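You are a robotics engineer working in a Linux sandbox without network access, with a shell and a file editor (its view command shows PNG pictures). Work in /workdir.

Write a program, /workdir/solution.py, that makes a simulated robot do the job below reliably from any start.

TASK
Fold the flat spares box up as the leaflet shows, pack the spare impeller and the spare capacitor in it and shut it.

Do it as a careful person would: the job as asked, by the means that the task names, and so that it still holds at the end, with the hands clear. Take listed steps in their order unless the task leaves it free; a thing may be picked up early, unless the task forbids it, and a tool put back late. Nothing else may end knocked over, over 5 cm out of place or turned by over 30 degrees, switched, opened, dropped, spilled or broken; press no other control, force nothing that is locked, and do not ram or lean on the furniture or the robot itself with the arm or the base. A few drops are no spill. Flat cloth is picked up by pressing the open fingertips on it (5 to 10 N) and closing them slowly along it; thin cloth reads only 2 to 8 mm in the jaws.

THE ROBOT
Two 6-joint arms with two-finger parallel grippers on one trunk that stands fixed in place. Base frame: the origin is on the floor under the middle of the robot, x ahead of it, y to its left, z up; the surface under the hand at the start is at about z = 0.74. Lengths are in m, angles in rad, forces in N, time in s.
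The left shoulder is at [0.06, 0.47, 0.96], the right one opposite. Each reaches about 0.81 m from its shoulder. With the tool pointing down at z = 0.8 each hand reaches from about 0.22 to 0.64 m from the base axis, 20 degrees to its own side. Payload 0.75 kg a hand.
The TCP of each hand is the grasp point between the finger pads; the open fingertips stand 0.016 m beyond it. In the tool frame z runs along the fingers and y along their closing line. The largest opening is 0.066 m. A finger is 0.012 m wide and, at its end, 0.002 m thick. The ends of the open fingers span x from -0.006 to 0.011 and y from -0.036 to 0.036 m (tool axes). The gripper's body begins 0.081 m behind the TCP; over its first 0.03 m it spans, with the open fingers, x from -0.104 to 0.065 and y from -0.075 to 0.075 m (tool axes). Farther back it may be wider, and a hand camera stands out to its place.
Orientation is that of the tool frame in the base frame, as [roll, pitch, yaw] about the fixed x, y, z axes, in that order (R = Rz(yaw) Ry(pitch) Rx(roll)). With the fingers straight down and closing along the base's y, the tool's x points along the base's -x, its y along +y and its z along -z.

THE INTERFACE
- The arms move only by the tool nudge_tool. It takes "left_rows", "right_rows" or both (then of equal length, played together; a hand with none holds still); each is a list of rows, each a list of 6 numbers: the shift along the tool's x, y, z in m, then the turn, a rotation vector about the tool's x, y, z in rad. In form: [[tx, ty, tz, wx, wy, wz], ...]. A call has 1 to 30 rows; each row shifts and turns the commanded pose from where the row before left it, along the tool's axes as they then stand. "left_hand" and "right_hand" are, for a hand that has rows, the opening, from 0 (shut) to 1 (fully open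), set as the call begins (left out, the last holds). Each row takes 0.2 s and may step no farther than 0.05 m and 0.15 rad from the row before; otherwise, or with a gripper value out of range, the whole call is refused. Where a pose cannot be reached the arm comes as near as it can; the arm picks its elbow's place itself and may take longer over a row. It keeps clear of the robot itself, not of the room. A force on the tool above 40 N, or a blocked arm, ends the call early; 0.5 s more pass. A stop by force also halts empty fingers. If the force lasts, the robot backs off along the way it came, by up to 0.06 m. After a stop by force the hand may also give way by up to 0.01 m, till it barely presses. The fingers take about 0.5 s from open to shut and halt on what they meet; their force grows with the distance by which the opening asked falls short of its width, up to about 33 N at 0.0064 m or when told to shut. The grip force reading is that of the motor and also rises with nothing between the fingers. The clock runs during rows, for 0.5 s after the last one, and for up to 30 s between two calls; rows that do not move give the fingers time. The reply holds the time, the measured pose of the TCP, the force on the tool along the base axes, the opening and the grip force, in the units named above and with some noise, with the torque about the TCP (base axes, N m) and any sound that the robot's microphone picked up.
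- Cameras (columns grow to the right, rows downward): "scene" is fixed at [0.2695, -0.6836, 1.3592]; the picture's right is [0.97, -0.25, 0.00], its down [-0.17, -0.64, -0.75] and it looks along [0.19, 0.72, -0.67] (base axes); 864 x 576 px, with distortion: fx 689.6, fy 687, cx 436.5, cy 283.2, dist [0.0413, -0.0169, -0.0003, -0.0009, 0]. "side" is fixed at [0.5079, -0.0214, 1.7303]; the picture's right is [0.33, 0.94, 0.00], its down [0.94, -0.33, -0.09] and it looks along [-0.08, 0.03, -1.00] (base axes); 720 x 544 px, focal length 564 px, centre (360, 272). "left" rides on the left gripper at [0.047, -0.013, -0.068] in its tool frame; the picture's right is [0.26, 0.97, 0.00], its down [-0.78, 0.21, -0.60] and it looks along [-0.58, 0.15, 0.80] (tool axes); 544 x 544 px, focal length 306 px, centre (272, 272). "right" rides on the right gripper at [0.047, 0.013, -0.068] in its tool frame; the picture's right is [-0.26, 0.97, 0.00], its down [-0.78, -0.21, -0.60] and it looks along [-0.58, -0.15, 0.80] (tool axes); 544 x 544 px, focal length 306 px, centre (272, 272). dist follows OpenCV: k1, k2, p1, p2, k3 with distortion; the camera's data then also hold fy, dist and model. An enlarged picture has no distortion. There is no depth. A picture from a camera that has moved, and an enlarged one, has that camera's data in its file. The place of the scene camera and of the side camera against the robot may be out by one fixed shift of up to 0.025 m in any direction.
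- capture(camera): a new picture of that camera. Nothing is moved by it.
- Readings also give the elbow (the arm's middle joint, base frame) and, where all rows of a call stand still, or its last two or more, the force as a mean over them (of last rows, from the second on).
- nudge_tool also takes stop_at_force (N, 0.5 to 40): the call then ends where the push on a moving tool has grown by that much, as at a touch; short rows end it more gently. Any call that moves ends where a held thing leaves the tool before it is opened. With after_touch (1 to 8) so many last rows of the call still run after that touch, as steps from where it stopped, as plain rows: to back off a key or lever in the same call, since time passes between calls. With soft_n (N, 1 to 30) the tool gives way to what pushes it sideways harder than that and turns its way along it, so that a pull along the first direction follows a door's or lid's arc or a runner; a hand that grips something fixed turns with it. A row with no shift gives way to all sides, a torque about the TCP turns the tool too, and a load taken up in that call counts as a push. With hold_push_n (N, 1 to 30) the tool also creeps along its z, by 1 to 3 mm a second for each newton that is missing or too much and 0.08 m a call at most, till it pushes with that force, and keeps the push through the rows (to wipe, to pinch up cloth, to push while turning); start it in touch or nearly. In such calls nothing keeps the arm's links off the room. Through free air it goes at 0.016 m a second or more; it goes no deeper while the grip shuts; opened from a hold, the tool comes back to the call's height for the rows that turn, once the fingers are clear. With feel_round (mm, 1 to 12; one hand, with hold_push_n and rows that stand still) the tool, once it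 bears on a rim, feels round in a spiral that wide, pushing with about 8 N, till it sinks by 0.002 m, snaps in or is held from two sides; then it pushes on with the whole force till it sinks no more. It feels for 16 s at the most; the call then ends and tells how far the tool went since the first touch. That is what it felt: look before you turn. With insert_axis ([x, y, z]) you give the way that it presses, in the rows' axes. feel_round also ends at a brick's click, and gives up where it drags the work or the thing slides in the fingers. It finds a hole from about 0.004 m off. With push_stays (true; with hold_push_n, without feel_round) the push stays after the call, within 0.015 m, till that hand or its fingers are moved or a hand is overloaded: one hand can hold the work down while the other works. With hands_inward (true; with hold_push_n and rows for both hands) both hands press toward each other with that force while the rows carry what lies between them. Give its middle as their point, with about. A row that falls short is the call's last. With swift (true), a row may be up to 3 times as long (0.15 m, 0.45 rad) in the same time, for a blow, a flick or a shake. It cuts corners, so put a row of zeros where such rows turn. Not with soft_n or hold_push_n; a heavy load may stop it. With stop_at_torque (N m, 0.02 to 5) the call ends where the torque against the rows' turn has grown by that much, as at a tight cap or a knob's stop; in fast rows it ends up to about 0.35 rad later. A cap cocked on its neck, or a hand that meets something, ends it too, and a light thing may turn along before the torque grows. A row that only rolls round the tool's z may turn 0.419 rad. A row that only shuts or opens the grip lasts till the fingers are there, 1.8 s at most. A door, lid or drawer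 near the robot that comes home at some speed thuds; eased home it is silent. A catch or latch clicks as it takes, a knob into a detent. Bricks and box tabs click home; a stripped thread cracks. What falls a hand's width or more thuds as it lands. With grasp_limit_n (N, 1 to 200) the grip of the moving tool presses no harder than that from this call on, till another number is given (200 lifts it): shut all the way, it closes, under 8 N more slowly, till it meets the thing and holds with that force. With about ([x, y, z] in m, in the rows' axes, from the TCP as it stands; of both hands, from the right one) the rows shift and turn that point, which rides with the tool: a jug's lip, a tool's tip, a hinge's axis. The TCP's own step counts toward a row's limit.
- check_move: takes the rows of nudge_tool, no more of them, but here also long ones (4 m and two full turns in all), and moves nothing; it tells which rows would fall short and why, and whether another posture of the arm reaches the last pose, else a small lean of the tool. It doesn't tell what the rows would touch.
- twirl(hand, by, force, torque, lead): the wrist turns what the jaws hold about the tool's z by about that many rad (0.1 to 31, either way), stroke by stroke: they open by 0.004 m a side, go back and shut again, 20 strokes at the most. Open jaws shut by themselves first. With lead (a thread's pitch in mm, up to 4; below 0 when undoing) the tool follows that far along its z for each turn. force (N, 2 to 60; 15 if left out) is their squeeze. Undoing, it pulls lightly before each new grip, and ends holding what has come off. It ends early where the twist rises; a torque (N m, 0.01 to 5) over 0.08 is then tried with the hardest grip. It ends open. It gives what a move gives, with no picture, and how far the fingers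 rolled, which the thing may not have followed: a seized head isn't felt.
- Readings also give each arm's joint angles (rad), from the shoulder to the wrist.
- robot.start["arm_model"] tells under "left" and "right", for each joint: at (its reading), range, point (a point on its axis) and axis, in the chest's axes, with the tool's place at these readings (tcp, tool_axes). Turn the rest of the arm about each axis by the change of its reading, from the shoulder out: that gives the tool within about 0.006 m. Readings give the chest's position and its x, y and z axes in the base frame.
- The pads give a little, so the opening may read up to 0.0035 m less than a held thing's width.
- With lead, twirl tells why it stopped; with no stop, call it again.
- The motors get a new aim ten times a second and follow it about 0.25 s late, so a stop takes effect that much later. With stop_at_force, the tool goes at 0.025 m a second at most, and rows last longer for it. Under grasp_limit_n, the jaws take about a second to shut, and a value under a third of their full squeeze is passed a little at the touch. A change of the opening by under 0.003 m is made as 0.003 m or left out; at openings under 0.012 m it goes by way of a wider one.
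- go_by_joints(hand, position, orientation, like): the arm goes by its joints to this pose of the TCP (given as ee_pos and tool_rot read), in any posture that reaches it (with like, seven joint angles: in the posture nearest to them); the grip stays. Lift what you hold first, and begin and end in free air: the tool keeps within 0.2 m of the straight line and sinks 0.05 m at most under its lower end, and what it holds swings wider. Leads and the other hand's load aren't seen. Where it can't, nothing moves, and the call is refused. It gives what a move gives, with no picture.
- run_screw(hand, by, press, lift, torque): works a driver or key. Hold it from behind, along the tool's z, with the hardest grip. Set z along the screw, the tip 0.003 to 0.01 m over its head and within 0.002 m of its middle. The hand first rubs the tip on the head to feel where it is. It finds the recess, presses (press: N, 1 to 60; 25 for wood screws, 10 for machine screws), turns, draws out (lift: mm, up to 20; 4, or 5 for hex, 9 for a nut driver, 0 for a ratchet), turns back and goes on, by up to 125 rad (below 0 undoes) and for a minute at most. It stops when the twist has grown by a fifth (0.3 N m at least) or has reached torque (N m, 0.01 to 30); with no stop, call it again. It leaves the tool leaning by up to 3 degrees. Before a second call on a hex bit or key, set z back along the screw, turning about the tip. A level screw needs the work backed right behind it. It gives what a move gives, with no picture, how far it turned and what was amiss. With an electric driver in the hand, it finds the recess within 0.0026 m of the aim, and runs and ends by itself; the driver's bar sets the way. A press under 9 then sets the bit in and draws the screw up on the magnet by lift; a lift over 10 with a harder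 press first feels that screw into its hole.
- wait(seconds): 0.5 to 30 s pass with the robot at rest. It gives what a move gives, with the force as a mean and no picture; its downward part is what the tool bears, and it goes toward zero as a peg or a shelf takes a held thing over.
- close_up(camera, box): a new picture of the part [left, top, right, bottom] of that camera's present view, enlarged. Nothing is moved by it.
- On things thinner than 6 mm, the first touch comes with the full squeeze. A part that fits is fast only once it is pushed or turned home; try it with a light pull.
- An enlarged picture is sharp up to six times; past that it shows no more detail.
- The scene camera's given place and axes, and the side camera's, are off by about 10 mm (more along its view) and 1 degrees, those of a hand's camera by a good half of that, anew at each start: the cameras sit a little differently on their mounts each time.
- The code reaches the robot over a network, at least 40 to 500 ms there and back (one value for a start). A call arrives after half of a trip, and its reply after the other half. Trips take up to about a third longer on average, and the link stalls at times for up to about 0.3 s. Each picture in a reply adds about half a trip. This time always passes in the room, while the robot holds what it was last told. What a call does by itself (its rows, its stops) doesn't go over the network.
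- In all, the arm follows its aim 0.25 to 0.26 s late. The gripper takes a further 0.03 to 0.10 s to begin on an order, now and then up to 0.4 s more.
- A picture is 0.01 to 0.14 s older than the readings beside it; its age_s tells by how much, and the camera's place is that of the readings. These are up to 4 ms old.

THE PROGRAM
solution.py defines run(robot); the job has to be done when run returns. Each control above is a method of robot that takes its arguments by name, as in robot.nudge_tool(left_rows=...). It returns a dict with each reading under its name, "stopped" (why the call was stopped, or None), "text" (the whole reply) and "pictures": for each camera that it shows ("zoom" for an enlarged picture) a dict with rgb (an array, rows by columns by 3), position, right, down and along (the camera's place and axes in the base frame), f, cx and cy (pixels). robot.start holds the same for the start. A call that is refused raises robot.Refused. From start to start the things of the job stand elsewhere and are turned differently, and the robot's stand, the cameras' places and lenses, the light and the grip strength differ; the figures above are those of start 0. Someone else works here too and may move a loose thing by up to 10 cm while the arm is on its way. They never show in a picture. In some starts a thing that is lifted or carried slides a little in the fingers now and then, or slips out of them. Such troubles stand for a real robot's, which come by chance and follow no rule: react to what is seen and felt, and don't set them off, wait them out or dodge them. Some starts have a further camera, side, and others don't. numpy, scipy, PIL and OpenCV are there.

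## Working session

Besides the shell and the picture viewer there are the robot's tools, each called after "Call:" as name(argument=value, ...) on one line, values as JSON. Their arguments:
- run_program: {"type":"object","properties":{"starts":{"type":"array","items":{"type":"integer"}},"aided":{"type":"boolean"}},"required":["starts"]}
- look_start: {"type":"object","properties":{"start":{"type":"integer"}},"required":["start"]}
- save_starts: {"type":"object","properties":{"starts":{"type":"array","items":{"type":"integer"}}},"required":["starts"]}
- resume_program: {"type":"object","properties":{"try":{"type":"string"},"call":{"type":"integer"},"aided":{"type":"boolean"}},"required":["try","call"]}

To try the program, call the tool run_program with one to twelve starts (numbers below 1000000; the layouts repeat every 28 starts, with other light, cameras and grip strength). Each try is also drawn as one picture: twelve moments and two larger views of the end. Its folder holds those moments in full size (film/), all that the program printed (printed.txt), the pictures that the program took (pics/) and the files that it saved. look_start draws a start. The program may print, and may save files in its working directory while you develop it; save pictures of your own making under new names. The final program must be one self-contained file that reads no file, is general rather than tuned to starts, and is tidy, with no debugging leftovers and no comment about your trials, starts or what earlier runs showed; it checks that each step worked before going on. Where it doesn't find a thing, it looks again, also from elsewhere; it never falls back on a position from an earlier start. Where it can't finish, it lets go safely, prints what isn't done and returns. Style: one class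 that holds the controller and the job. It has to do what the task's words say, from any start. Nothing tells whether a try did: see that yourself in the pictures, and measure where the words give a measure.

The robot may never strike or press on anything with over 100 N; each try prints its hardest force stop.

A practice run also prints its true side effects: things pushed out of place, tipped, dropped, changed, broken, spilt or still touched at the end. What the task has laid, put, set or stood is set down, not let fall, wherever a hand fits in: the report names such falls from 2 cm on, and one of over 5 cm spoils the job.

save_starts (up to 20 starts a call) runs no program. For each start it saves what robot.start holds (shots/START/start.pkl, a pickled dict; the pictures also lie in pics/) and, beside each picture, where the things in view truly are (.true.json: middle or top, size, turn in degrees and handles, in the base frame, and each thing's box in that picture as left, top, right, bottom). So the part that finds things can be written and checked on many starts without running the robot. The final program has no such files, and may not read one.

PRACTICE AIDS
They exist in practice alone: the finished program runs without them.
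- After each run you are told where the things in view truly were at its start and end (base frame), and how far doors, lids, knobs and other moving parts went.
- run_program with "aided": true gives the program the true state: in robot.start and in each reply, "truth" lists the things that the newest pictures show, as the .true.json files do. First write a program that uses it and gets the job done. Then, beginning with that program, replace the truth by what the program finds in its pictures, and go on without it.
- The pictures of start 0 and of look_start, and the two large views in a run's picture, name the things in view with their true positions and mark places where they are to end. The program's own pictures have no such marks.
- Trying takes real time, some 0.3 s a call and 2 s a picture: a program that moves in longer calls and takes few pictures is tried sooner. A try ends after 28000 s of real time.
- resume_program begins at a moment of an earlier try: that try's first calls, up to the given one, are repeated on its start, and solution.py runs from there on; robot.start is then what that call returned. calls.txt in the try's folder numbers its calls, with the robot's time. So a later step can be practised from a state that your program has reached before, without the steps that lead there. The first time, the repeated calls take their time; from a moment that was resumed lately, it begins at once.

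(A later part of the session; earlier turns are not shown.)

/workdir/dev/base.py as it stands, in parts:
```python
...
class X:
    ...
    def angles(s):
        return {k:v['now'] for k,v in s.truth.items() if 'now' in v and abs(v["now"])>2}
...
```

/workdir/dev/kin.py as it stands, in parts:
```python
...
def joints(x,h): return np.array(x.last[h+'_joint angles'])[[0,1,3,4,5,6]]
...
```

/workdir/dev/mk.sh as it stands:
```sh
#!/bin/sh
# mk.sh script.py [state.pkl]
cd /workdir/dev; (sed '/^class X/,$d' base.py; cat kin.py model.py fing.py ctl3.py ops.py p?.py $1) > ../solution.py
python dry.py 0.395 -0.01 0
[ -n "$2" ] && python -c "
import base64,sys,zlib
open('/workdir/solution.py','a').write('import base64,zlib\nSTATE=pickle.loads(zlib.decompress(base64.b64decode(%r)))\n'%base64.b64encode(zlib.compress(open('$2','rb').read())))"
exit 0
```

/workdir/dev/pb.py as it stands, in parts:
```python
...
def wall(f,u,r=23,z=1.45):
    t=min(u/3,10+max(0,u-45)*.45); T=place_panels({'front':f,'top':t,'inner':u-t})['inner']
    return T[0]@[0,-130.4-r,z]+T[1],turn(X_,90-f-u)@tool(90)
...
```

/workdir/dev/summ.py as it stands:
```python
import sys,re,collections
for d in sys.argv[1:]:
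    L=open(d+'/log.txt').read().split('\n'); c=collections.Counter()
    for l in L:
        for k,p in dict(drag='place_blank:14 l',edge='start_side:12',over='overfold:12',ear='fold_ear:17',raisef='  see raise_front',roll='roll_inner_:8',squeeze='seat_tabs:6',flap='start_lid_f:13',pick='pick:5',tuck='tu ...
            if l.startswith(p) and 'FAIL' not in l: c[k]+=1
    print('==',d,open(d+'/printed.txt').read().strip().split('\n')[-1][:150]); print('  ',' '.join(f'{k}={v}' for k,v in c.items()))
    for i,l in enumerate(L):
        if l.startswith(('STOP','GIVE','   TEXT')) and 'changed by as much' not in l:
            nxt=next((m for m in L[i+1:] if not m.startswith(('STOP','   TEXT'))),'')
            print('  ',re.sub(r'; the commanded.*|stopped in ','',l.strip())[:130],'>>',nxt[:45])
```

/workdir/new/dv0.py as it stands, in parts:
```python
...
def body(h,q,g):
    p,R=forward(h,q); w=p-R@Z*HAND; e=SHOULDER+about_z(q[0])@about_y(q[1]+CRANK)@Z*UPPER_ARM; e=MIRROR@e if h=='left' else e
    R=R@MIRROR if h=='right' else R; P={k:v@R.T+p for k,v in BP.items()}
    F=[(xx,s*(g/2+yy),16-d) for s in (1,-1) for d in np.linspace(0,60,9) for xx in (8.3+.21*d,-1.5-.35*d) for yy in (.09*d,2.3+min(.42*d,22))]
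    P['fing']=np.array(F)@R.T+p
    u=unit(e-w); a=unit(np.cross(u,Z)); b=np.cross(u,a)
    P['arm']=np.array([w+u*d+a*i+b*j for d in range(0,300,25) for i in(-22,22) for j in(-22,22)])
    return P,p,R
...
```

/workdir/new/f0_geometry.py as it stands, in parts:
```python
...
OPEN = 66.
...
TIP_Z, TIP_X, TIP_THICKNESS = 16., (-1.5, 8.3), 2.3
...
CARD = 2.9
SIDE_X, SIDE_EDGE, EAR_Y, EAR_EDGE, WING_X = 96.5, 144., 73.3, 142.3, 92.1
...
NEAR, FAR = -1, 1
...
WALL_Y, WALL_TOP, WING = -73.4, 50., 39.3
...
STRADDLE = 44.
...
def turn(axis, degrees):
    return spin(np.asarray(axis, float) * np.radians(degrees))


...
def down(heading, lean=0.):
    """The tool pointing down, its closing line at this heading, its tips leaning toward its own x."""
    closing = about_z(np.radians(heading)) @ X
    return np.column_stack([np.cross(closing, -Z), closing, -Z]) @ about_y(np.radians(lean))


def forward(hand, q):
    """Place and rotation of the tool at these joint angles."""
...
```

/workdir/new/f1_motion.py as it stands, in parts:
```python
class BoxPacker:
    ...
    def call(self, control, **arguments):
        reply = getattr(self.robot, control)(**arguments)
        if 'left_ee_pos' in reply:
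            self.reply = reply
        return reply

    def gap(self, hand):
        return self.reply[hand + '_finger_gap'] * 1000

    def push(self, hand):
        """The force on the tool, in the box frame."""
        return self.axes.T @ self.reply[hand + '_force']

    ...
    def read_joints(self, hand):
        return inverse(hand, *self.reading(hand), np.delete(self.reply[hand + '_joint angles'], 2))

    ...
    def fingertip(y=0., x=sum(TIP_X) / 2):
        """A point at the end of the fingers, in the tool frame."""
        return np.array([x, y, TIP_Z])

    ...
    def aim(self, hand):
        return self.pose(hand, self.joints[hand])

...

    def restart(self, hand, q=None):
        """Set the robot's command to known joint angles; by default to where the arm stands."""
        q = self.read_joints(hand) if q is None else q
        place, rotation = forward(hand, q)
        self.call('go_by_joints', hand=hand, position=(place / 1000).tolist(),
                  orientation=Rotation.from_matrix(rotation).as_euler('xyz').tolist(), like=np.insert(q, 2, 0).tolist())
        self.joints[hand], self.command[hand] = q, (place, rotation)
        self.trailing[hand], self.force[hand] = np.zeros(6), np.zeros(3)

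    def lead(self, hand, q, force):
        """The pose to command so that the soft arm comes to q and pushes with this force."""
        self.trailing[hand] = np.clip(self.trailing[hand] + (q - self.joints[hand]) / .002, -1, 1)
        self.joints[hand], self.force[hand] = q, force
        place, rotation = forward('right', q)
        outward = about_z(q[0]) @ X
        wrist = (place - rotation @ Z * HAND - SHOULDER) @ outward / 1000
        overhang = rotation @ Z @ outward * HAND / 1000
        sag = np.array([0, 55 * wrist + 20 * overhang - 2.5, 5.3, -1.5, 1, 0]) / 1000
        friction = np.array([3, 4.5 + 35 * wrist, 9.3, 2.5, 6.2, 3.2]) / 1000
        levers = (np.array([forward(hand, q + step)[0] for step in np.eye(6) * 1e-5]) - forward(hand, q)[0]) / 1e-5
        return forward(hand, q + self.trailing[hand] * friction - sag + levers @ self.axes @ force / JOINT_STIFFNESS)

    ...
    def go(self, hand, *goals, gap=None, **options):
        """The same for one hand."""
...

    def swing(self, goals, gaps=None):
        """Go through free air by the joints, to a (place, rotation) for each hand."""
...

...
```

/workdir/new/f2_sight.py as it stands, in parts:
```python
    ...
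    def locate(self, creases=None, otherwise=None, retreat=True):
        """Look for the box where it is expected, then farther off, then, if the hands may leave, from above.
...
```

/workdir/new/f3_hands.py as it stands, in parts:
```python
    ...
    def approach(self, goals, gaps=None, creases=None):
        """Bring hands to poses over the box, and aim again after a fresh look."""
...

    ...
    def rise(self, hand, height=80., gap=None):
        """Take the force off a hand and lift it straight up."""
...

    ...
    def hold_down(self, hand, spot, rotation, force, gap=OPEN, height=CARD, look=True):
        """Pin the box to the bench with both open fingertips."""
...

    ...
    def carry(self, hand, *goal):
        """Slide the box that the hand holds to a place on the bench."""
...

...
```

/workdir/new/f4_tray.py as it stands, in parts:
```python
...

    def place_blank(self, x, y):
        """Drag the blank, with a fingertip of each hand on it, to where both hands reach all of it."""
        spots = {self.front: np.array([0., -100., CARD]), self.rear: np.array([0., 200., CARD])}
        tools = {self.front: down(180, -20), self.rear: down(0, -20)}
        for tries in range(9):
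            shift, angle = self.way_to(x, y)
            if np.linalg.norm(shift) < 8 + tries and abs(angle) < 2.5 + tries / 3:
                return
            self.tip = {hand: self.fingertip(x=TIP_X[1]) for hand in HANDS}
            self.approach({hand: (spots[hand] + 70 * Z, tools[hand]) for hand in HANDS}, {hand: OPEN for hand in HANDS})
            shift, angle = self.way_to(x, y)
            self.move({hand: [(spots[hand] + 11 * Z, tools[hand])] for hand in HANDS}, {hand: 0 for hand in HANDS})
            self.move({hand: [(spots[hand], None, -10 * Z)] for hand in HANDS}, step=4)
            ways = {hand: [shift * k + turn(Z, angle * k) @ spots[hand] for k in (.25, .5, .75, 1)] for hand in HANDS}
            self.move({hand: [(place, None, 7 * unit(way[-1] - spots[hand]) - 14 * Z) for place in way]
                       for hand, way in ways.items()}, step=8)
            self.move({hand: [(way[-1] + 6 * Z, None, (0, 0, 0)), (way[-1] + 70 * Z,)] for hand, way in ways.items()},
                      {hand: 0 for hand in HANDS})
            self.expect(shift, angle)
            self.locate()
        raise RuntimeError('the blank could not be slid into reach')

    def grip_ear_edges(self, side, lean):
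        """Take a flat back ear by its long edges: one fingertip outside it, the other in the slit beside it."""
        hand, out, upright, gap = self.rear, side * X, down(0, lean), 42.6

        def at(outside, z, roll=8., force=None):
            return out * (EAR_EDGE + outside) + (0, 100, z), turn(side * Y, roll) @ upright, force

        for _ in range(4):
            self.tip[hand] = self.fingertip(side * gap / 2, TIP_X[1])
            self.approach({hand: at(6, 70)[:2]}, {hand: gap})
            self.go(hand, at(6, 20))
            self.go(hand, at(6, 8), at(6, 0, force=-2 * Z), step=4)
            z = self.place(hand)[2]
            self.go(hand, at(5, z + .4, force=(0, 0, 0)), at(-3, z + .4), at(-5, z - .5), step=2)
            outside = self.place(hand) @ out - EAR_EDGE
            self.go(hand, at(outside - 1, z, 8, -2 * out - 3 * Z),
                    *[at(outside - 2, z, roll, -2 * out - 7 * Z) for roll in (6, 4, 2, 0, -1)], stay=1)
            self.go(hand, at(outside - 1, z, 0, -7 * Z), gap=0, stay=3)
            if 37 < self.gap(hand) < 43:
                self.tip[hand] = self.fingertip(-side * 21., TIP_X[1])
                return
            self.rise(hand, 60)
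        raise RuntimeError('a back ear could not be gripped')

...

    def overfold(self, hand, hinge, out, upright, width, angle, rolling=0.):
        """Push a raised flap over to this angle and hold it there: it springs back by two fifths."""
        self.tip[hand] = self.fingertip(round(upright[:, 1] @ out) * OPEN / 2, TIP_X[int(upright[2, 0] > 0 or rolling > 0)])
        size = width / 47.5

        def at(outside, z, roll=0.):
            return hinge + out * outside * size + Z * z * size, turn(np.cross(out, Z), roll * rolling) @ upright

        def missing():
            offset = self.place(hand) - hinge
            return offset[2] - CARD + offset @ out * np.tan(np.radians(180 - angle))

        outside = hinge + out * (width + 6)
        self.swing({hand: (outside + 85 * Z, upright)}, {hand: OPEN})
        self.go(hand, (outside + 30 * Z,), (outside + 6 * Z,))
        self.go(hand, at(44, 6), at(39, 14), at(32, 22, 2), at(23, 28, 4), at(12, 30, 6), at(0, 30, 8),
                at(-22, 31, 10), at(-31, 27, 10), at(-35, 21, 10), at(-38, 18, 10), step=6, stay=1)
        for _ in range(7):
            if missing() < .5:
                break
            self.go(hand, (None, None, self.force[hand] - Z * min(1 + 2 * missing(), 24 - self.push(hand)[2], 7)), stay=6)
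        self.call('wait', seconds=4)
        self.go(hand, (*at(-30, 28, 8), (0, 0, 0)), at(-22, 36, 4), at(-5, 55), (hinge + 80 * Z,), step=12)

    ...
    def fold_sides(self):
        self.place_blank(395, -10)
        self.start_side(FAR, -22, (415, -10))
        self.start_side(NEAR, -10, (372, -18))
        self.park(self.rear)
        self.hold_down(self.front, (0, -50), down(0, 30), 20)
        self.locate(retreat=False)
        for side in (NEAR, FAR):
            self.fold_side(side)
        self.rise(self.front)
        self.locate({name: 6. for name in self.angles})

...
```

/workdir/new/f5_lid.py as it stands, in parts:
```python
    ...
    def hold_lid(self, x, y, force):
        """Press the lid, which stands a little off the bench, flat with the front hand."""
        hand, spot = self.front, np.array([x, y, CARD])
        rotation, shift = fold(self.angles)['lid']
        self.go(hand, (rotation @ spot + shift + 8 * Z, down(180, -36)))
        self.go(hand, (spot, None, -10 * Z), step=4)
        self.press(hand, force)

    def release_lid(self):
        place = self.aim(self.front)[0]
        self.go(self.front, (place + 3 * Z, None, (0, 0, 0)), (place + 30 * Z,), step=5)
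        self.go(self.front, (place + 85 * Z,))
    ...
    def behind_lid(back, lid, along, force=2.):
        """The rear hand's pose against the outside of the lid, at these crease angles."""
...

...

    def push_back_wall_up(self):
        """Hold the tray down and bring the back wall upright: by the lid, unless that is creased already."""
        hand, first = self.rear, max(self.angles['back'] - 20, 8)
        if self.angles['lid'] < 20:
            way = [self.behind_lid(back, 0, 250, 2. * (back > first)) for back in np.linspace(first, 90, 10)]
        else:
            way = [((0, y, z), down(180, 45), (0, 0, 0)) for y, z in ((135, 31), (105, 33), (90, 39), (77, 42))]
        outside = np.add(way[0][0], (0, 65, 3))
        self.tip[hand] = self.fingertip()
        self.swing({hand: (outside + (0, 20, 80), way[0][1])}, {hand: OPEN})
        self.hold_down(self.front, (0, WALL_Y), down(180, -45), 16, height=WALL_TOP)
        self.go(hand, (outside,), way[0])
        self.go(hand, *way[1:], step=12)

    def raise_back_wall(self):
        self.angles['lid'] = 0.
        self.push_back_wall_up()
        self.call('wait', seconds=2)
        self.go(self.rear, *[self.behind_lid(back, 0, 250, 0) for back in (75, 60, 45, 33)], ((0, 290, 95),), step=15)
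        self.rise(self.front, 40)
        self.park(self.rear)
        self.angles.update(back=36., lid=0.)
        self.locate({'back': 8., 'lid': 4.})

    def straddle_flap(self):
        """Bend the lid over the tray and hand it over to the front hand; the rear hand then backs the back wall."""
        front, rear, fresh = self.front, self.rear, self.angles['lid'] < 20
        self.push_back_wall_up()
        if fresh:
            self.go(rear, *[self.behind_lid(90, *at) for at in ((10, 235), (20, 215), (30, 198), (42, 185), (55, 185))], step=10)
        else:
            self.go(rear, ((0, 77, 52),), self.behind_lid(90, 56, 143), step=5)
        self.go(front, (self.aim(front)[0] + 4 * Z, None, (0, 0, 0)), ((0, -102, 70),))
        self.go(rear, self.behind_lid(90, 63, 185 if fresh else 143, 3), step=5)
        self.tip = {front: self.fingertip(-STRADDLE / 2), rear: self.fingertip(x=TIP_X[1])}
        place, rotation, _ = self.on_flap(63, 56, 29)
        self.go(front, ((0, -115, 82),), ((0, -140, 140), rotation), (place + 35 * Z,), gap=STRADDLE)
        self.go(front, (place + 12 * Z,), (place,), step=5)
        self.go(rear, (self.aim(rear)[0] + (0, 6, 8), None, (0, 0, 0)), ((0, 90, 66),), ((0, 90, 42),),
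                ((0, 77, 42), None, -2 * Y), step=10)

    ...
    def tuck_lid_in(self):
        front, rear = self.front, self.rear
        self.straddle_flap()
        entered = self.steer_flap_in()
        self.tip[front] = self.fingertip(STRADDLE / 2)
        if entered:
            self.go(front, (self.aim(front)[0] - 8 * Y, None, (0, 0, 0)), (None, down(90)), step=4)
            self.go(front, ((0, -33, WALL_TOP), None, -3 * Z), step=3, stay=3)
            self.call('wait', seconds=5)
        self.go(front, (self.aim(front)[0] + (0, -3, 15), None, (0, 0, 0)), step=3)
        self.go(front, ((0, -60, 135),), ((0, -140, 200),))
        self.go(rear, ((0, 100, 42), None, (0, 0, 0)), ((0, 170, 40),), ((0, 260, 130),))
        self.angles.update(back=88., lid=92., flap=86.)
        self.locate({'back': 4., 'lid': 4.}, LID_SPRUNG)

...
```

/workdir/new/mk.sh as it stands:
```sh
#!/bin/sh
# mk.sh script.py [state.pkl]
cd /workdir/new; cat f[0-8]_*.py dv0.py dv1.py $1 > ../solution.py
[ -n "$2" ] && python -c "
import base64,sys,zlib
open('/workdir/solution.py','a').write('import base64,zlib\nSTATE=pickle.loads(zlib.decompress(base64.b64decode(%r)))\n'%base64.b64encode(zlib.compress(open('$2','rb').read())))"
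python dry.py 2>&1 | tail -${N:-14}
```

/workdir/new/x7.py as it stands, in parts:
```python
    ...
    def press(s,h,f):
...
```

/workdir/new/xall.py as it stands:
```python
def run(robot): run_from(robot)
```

```bash
cd /workdir/new; python - <<'E'
def rep(f,a,b):
    s=open(f).read(); assert s.count(a)==1,(f,a,s.count(a)); open(f,'w').write(s.replace(a,b))
def between(f,a,b,new):
    s=open(f).read(); i=s.index(a); j=s.index(b,i); open(f,'w').write(s[:i]+new+s[j:])
between('f1_motion.py','    def restart(','    def lead(','''    def restart(self, hand):
        """Set the robot's command to where the arm stands, backing off first if that is too near the robot's body."""
        for _ in range(4):
            q = self.read_joints(hand)
            place, rotation = forward(hand, q)
            try:
                self.call('go_by_joints', hand=hand, position=(place / 1000).tolist(), like=np.insert(q, 2, 0).tolist(),
                          orientation=Rotation.from_matrix(rotation).as_euler('xyz').tolist())
            except self.robot.Refused:
                self.call('nudge_tool', **{hand + '_rows': [[*(rotation.T @ (.008, 0, .012)), 0, 0, 0]]})
                continue
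            self.joints[hand], self.command[hand] = q, (place, rotation)
            self.trailing[hand], self.force[hand] = np.zeros(6), np.zeros(3)
            return
        raise RuntimeError(f'the {hand} arm is stuck')

''')
rep('f4_tray.py','def place_blank(self, x, y):','def place_blank(self, x, y, tolerance):')
rep('f4_tray.py','if np.linalg.norm(shift) < 8 + tries and abs(angle) < 2.5 + tries / 3:','if max(np.linalg.norm(shift), 3 * abs(angle)) < tolerance + tries:')
between('f4_tray.py','    def grip_ear_edges(','    def overfold(','''    def grip_ear_edges(self, side, lean, gap):
        """Take a flat back ear by its long edges: one fingertip outside it, the other in the slit beside it."""
        hand, out, upright = self.rear, side * X, down(0, lean)

        def at(outside, z, roll=8., force=None):
            return out * (EAR_EDGE + outside) + (0, 100, z), turn(side * Y, roll) @ upright, force

        self.tip[hand] = self.fingertip(side * gap / 2, TIP_X[1])
        self.approach({hand: at(6, 70)[:2]}, {hand: gap})
        self.go(hand, at(6, 20))
        self.go(hand, at(6, 8), at(6, 0, force=-2 * Z), step=4)
        z = self.place(hand)[2]
        self.go(hand, at(5, z + .4, force=(0, 0, 0)), at(-3, z + .4), at(-5, z - .5), step=2)
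        outside = self.place(hand) @ out - EAR_EDGE
        self.go(hand, at(outside - 1, z, 8, -2 * out - 3 * Z),
                *[at(outside - 2, z, roll, -2 * out - 8.5 * Z) for roll in (6, 4, 2, 0, -1)], stay=2)
        if self.place(hand)[2] < z + 2.5:
            self.go(hand, at(outside - 1, z, 0, -8.5 * Z), gap=0, stay=3)
            if 37 < self.gap(hand) < 43:
                self.tip[hand] = self.fingertip(-side * 21., TIP_X[1])
                return True
        self.rise(hand, 70, gap=52)
        self.locate()
        return False

    def start_side(self, side, lean, gap, place, next_place):
        """Crease a side wall by its ear far enough to get a finger under it, and slide the blank on."""
        hand = self.rear
        for change in (0, -.4, .4, -.8) * 3:
            self.place_blank(*place, 14)
            if not self.grip_ear_edges(side, lean, gap + change):
                continue
            tip, rotation = self.aim(hand)
            hinge = np.array([tip[0] - 3.9 * side, 0, CARD / 2])
            if self.go(hand, *[(hinge + turn(-side * Y, a) @ (tip + 2 * Z - hinge) + Z * min(a, 10) / 5,
                                turn(-side * Y, a) @ (rotation if a < 3 else down(0, -10)), (0, 0, 0))
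                               for a in np.linspace(0, 52, 11)], stay=1):
                self.carry(hand, *next_place)
            tip = self.aim(hand)[0]
            self.go(hand, (), (tip + 8 * Z,), (tip + (-5 * side, 0, 30),), (tip + (-5 * side, 0, 70),), gap=52)
            self.angles['side', side] = 22.
            self.locate({('side', side): 10.})
            if self.angles['side', side] > 15:
                return
        raise RuntimeError('a side wall would not lift')

''')
rep('f4_tray.py','''        self.place_blank(395, -10)
        self.start_side(FAR, -22, (415, -10))
        self.start_side(NEAR, -10, (372, -18))
''','''        self.place_blank(395, -10, 8)
        self.start_side(FAR, -22, 42., (392, -10), (428, -10))
        self.start_side(NEAR, -10, 42.5, (426, -10), (372, -18))
''')
rep('f5_lid.py','''        self.go(hand, (spot, None, -10 * Z), step=4)
        self.press(hand, force)
''','''        self.go(hand, (spot, None, -10 * Z), step=4)
        for _ in range(3):
            if self.place(hand)[2] > CARD + 2.5 and self.push(hand)[2] < 28:
                self.go(hand, (None, None, self.force[hand] - 5 * Z))
        self.press(hand, force)
''')
between('f5_lid.py','    def push_back_wall_up(','    def raise_back_wall(','''    def push_back_wall_up(self, along, lids):
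        """Hold the tray down and bring the back wall upright, by a push on the lid at this y of the blank.

        lids holds the lid's own angle at the start and at the end.
        """
        hand, first = self.rear, max(self.angles['back'] - 20, 8)
        start = self.behind_lid(first, lids[0], along + 4, 0)
        outside = start[0] + 65 * Y + 3 * Z
        self.tip[hand] = self.fingertip()
        self.swing({hand: (outside + (0, 20, 80), start[1])}, {hand: OPEN})
        self.hold_down(self.front, (0, WALL_Y), down(180, -45), 16, height=WALL_TOP)
        self.go(hand, (outside,), start)
        self.go(hand, *[self.behind_lid(*at, along) for at in np.linspace((first, lids[0]), (90, lids[1]), 10)[1:]], step=15)

''')
rep('f5_lid.py','''        self.angles['lid'] = 0.
        self.push_back_wall_up()
''','''        self.push_back_wall_up(250, (0, 0))
''')
between('f5_lid.py','    def straddle_flap(','        self.tip = {front: self.fingertip(-STRADDLE','''    def straddle_flap(self):
        """Bend the lid over the tray and hand it over to the front hand; the rear hand then backs the back wall.

        A lid that is creased already is pushed near its crease, or it would bend before the back wall stands.
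        """
        front, rear = self.front, self.rear
        if self.angles['lid'] < 20:
            along = 185
            self.push_back_wall_up(250, (0, 0))
            self.go(rear, *[self.behind_lid(90, *at) for at in ((10, 235), (20, 215), (30, 198), (42, along), (55, along))], step=10)
        else:
            along = 147
            self.push_back_wall_up(along, (45, 63))
        self.go(front, (self.aim(front)[0] + 4 * Z, None, (0, 0, 0)), ((0, -102, 70),))
        self.go(rear, self.behind_lid(90, 63, along, 3), step=5)
''')
rep('f5_lid.py','''        self.go(front, ((0, -60, 135),), ((0, -140, 200),))
        self.go(rear, ((0, 100, 42), None, (0, 0, 0)), ((0, 170, 40),), ((0, 260, 130),))
''','''        self.go(rear, ((0, 100, 42), None, (0, 0, 0)), ((0, 170, 40),), ((0, 260, 130),))
        self.go(front, ((0, -60, 135),), ((0, -140, 200),))
''') if 0 else None
E
sed -n '/def straddle_flap/,/def press_lid_flush/p' f5_lid.py | head -30; sed -i "s/edge='start_side:12'/edge='grip_ear_ed:9'/; s/raisef='  see raise_front'/raisef='raise_front:7'/; s/tuck='tuck_lid_in:4'/tuck='steer_flap_:3'/" ../dev/summ.py; N=60 ./mk.sh xall.py | grep -i "grip_ear\|start_side\|place_b\|time\|Stop\|Error"
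```

```text
    def straddle_flap(self):
        """Bend the lid over the tray and hand it over to the front hand; the rear hand then backs the back wall.

        A lid that is creased already is pushed near its crease, or it would bend before the back wall stands.
        """
        front, rear = self.front, self.rear
        if self.angles['lid'] < 20:
            along = 185
            self.push_back_wall_up(250, (0, 0))
            self.go(rear, *[self.behind_lid(90, *at) for at in ((10, 235), (20, 215), (30, 198), (42, along), (55, along))], step=10)
        else:
            along = 147
            self.push_back_wall_up(along, (45, 63))
        self.go(front, (self.aim(front)[0] + 4 * Z, None, (0, 0, 0)), ((0, -102, 70),))
        self.go(rear, self.behind_lid(90, 63, along, 3), step=5)
        self.tip = {front: self.fingertip(-STRADDLE / 2), rear: self.fingertip(x=TIP_X[1])}
        place, rotation, _ = self.on_flap(63, 56, 29)
        self.go(front, ((0, -115, 82),), ((0, -140, 140), rotation), (place + 35 * Z,), gap=STRADDLE)
        self.go(front, (place + 12 * Z,), (place,), step=5)
        self.go(rear, (self.aim(rear)[0] + (0, 6, 8), None, (0, 0, 0)), ((0, 90, 66),), ((0, 90, 42),),
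                ((0, 77, 42), None, -2 * Y), step=10)

    def steer_flap_in(self):
        """Bend the flap past square and bring it down behind the front wall. Returns whether it went in freely."""
        hand = self.front
        self.go(hand, *[self.on_flap(*at) for at in ((63, 70, 29, 1), (63, 85, 29, 2), (64, 97, 29, 3), (67, 105, 29, 3))], step=3)
        miss = Y * (self.aim(hand)[0] - self.place(hand) + self.place(self.rear) - self.aim(self.rear)[0] - 1)
        way = [self.on_flap(*at) for at in ((70, 106, 28, 3), (73, 106, 27, 3), (76, 105, 25, 3), (79, 102, 21, 3))]
        return (self.go(hand, *[(place + miss, *rest) for place, *rest in way], step=3, stop_at_force=22)
                and np.linalg.norm(self.place(hand) - self.aim(hand)[0]) < 7)
time 812
```

```bash
cd /workdir/new; ls -la; wc -l f*.py; cat mk.sh; cat x10.py; cat xall.py
```

```text
total 176
drwxr-xr-x 2 agent agent  4096 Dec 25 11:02 .
drwxr-xr-x 9 agent agent  4096 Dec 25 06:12 ..
-rw-r--r-- 1 agent agent  2119 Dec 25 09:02 dry.py
-rw-r--r-- 1 agent agent  1901 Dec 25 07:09 dv0.py
-rw-r--r-- 1 agent agent  7875 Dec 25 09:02 dv1.py
-rw-r--r-- 1 agent agent 13115 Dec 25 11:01 f0_geometry.py
-rw-r--r-- 1 agent agent  9963 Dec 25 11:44 f1_motion.py
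-rw-r--r-- 1 agent agent 19035 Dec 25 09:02 f2_sight.py
-rw-r--r-- 1 agent agent  2766 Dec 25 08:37 f3_hands.py
-rw-r--r-- 1 agent agent 14129 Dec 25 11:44 f4_tray.py
-rw-r--r-- 1 agent agent 11899 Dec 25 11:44 f5_lid.py
-rw-r--r-- 1 agent agent 13724 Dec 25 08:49 f6_spares.py
-rw-r--r-- 1 agent agent  1484 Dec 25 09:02 f7_job.py
-rw-r--r-- 1 agent agent    45 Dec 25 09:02 f9_run.py
-rwxr-xr-x 1 agent agent   372 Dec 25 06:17 mk.sh
-rw-r--r-- 1 agent agent   278 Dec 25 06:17 x1.py
-rw-r--r-- 1 agent agent   682 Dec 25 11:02 x10.py
-rw-r--r-- 1 agent agent   137 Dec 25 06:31 x2.py
-rw-r--r-- 1 agent agent  1334 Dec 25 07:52 x3.py
-rw-r--r-- 1 agent agent   345 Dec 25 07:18 x4.py
-rw-r--r-- 1 agent agent   776 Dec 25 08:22 x5.py
-rw-r--r-- 1 agent agent  1054 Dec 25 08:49 x6.py
-rw-r--r-- 1 agent agent   696 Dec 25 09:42 x7.py
-rw-r--r-- 1 agent agent   552 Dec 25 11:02 x8.py
-rw-r--r-- 1 agent agent   178 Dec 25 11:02 x9.py
-rw-r--r-- 1 agent agent    32 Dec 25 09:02 xall.py
  263 f0_geometry.py
  181 f1_motion.py
  310 f2_sight.py
   54 f3_hands.py
  263 f4_tray.py
  232 f5_lid.py
  241 f6_spares.py
   28 f7_job.py
    4 f9_run.py
 1576 total
#!/bin/sh
# mk.sh script.py [state.pkl]
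cd /workdir/new; cat f[0-8]_*.py dv0.py dv1.py $1 > ../solution.py
[ -n "$2" ] && python -c "
import base64,sys,zlib
open('/workdir/solution.py','a').write('import base64,zlib\nSTATE=pickle.loads(zlib.decompress(base64.b64decode(%r)))\n'%base64.b64encode(zlib.compress(open('$2','rb').read())))"
python dry.py 2>&1 | tail -${N:-14}
def run(robot):
    table={(.3406,.0985,1.0463):-7,(.3171,.158,1.0528):-12,(.3532,.0336,1.0314):-9,(.3277,.7145,1.0061):-12}
    off=next((v for k,v in table.items() if np.linalg.norm(np.subtract(k,robot.start['left_ee_pos']))<.003),0)
    f=BoxPacker.steer_flap_in; n=[0]
    def steer(s):
        n[0]+=1; o=off if n[0]==1 else 0; g=BoxPacker.on_flap; pl=Dev.place
        if o:
            s.on_flap=lambda *a:(g(*a)[0]+(0,max(o,-79+max(-g(*a)[0][1],0)-0) if 0 else o*min(1,(a[1]-56)/40),0),*g(*a)[1:])
        r=f(s); s.__dict__.pop('on_flap',None); log('ENTERED',r,'offset',o); s.snapshot(f'steer{n[0]}',(0,-60,50),70); return r
    Dev.steer_flap_in=steer
    run_from(robot)
def run(robot): run_from(robot)
```

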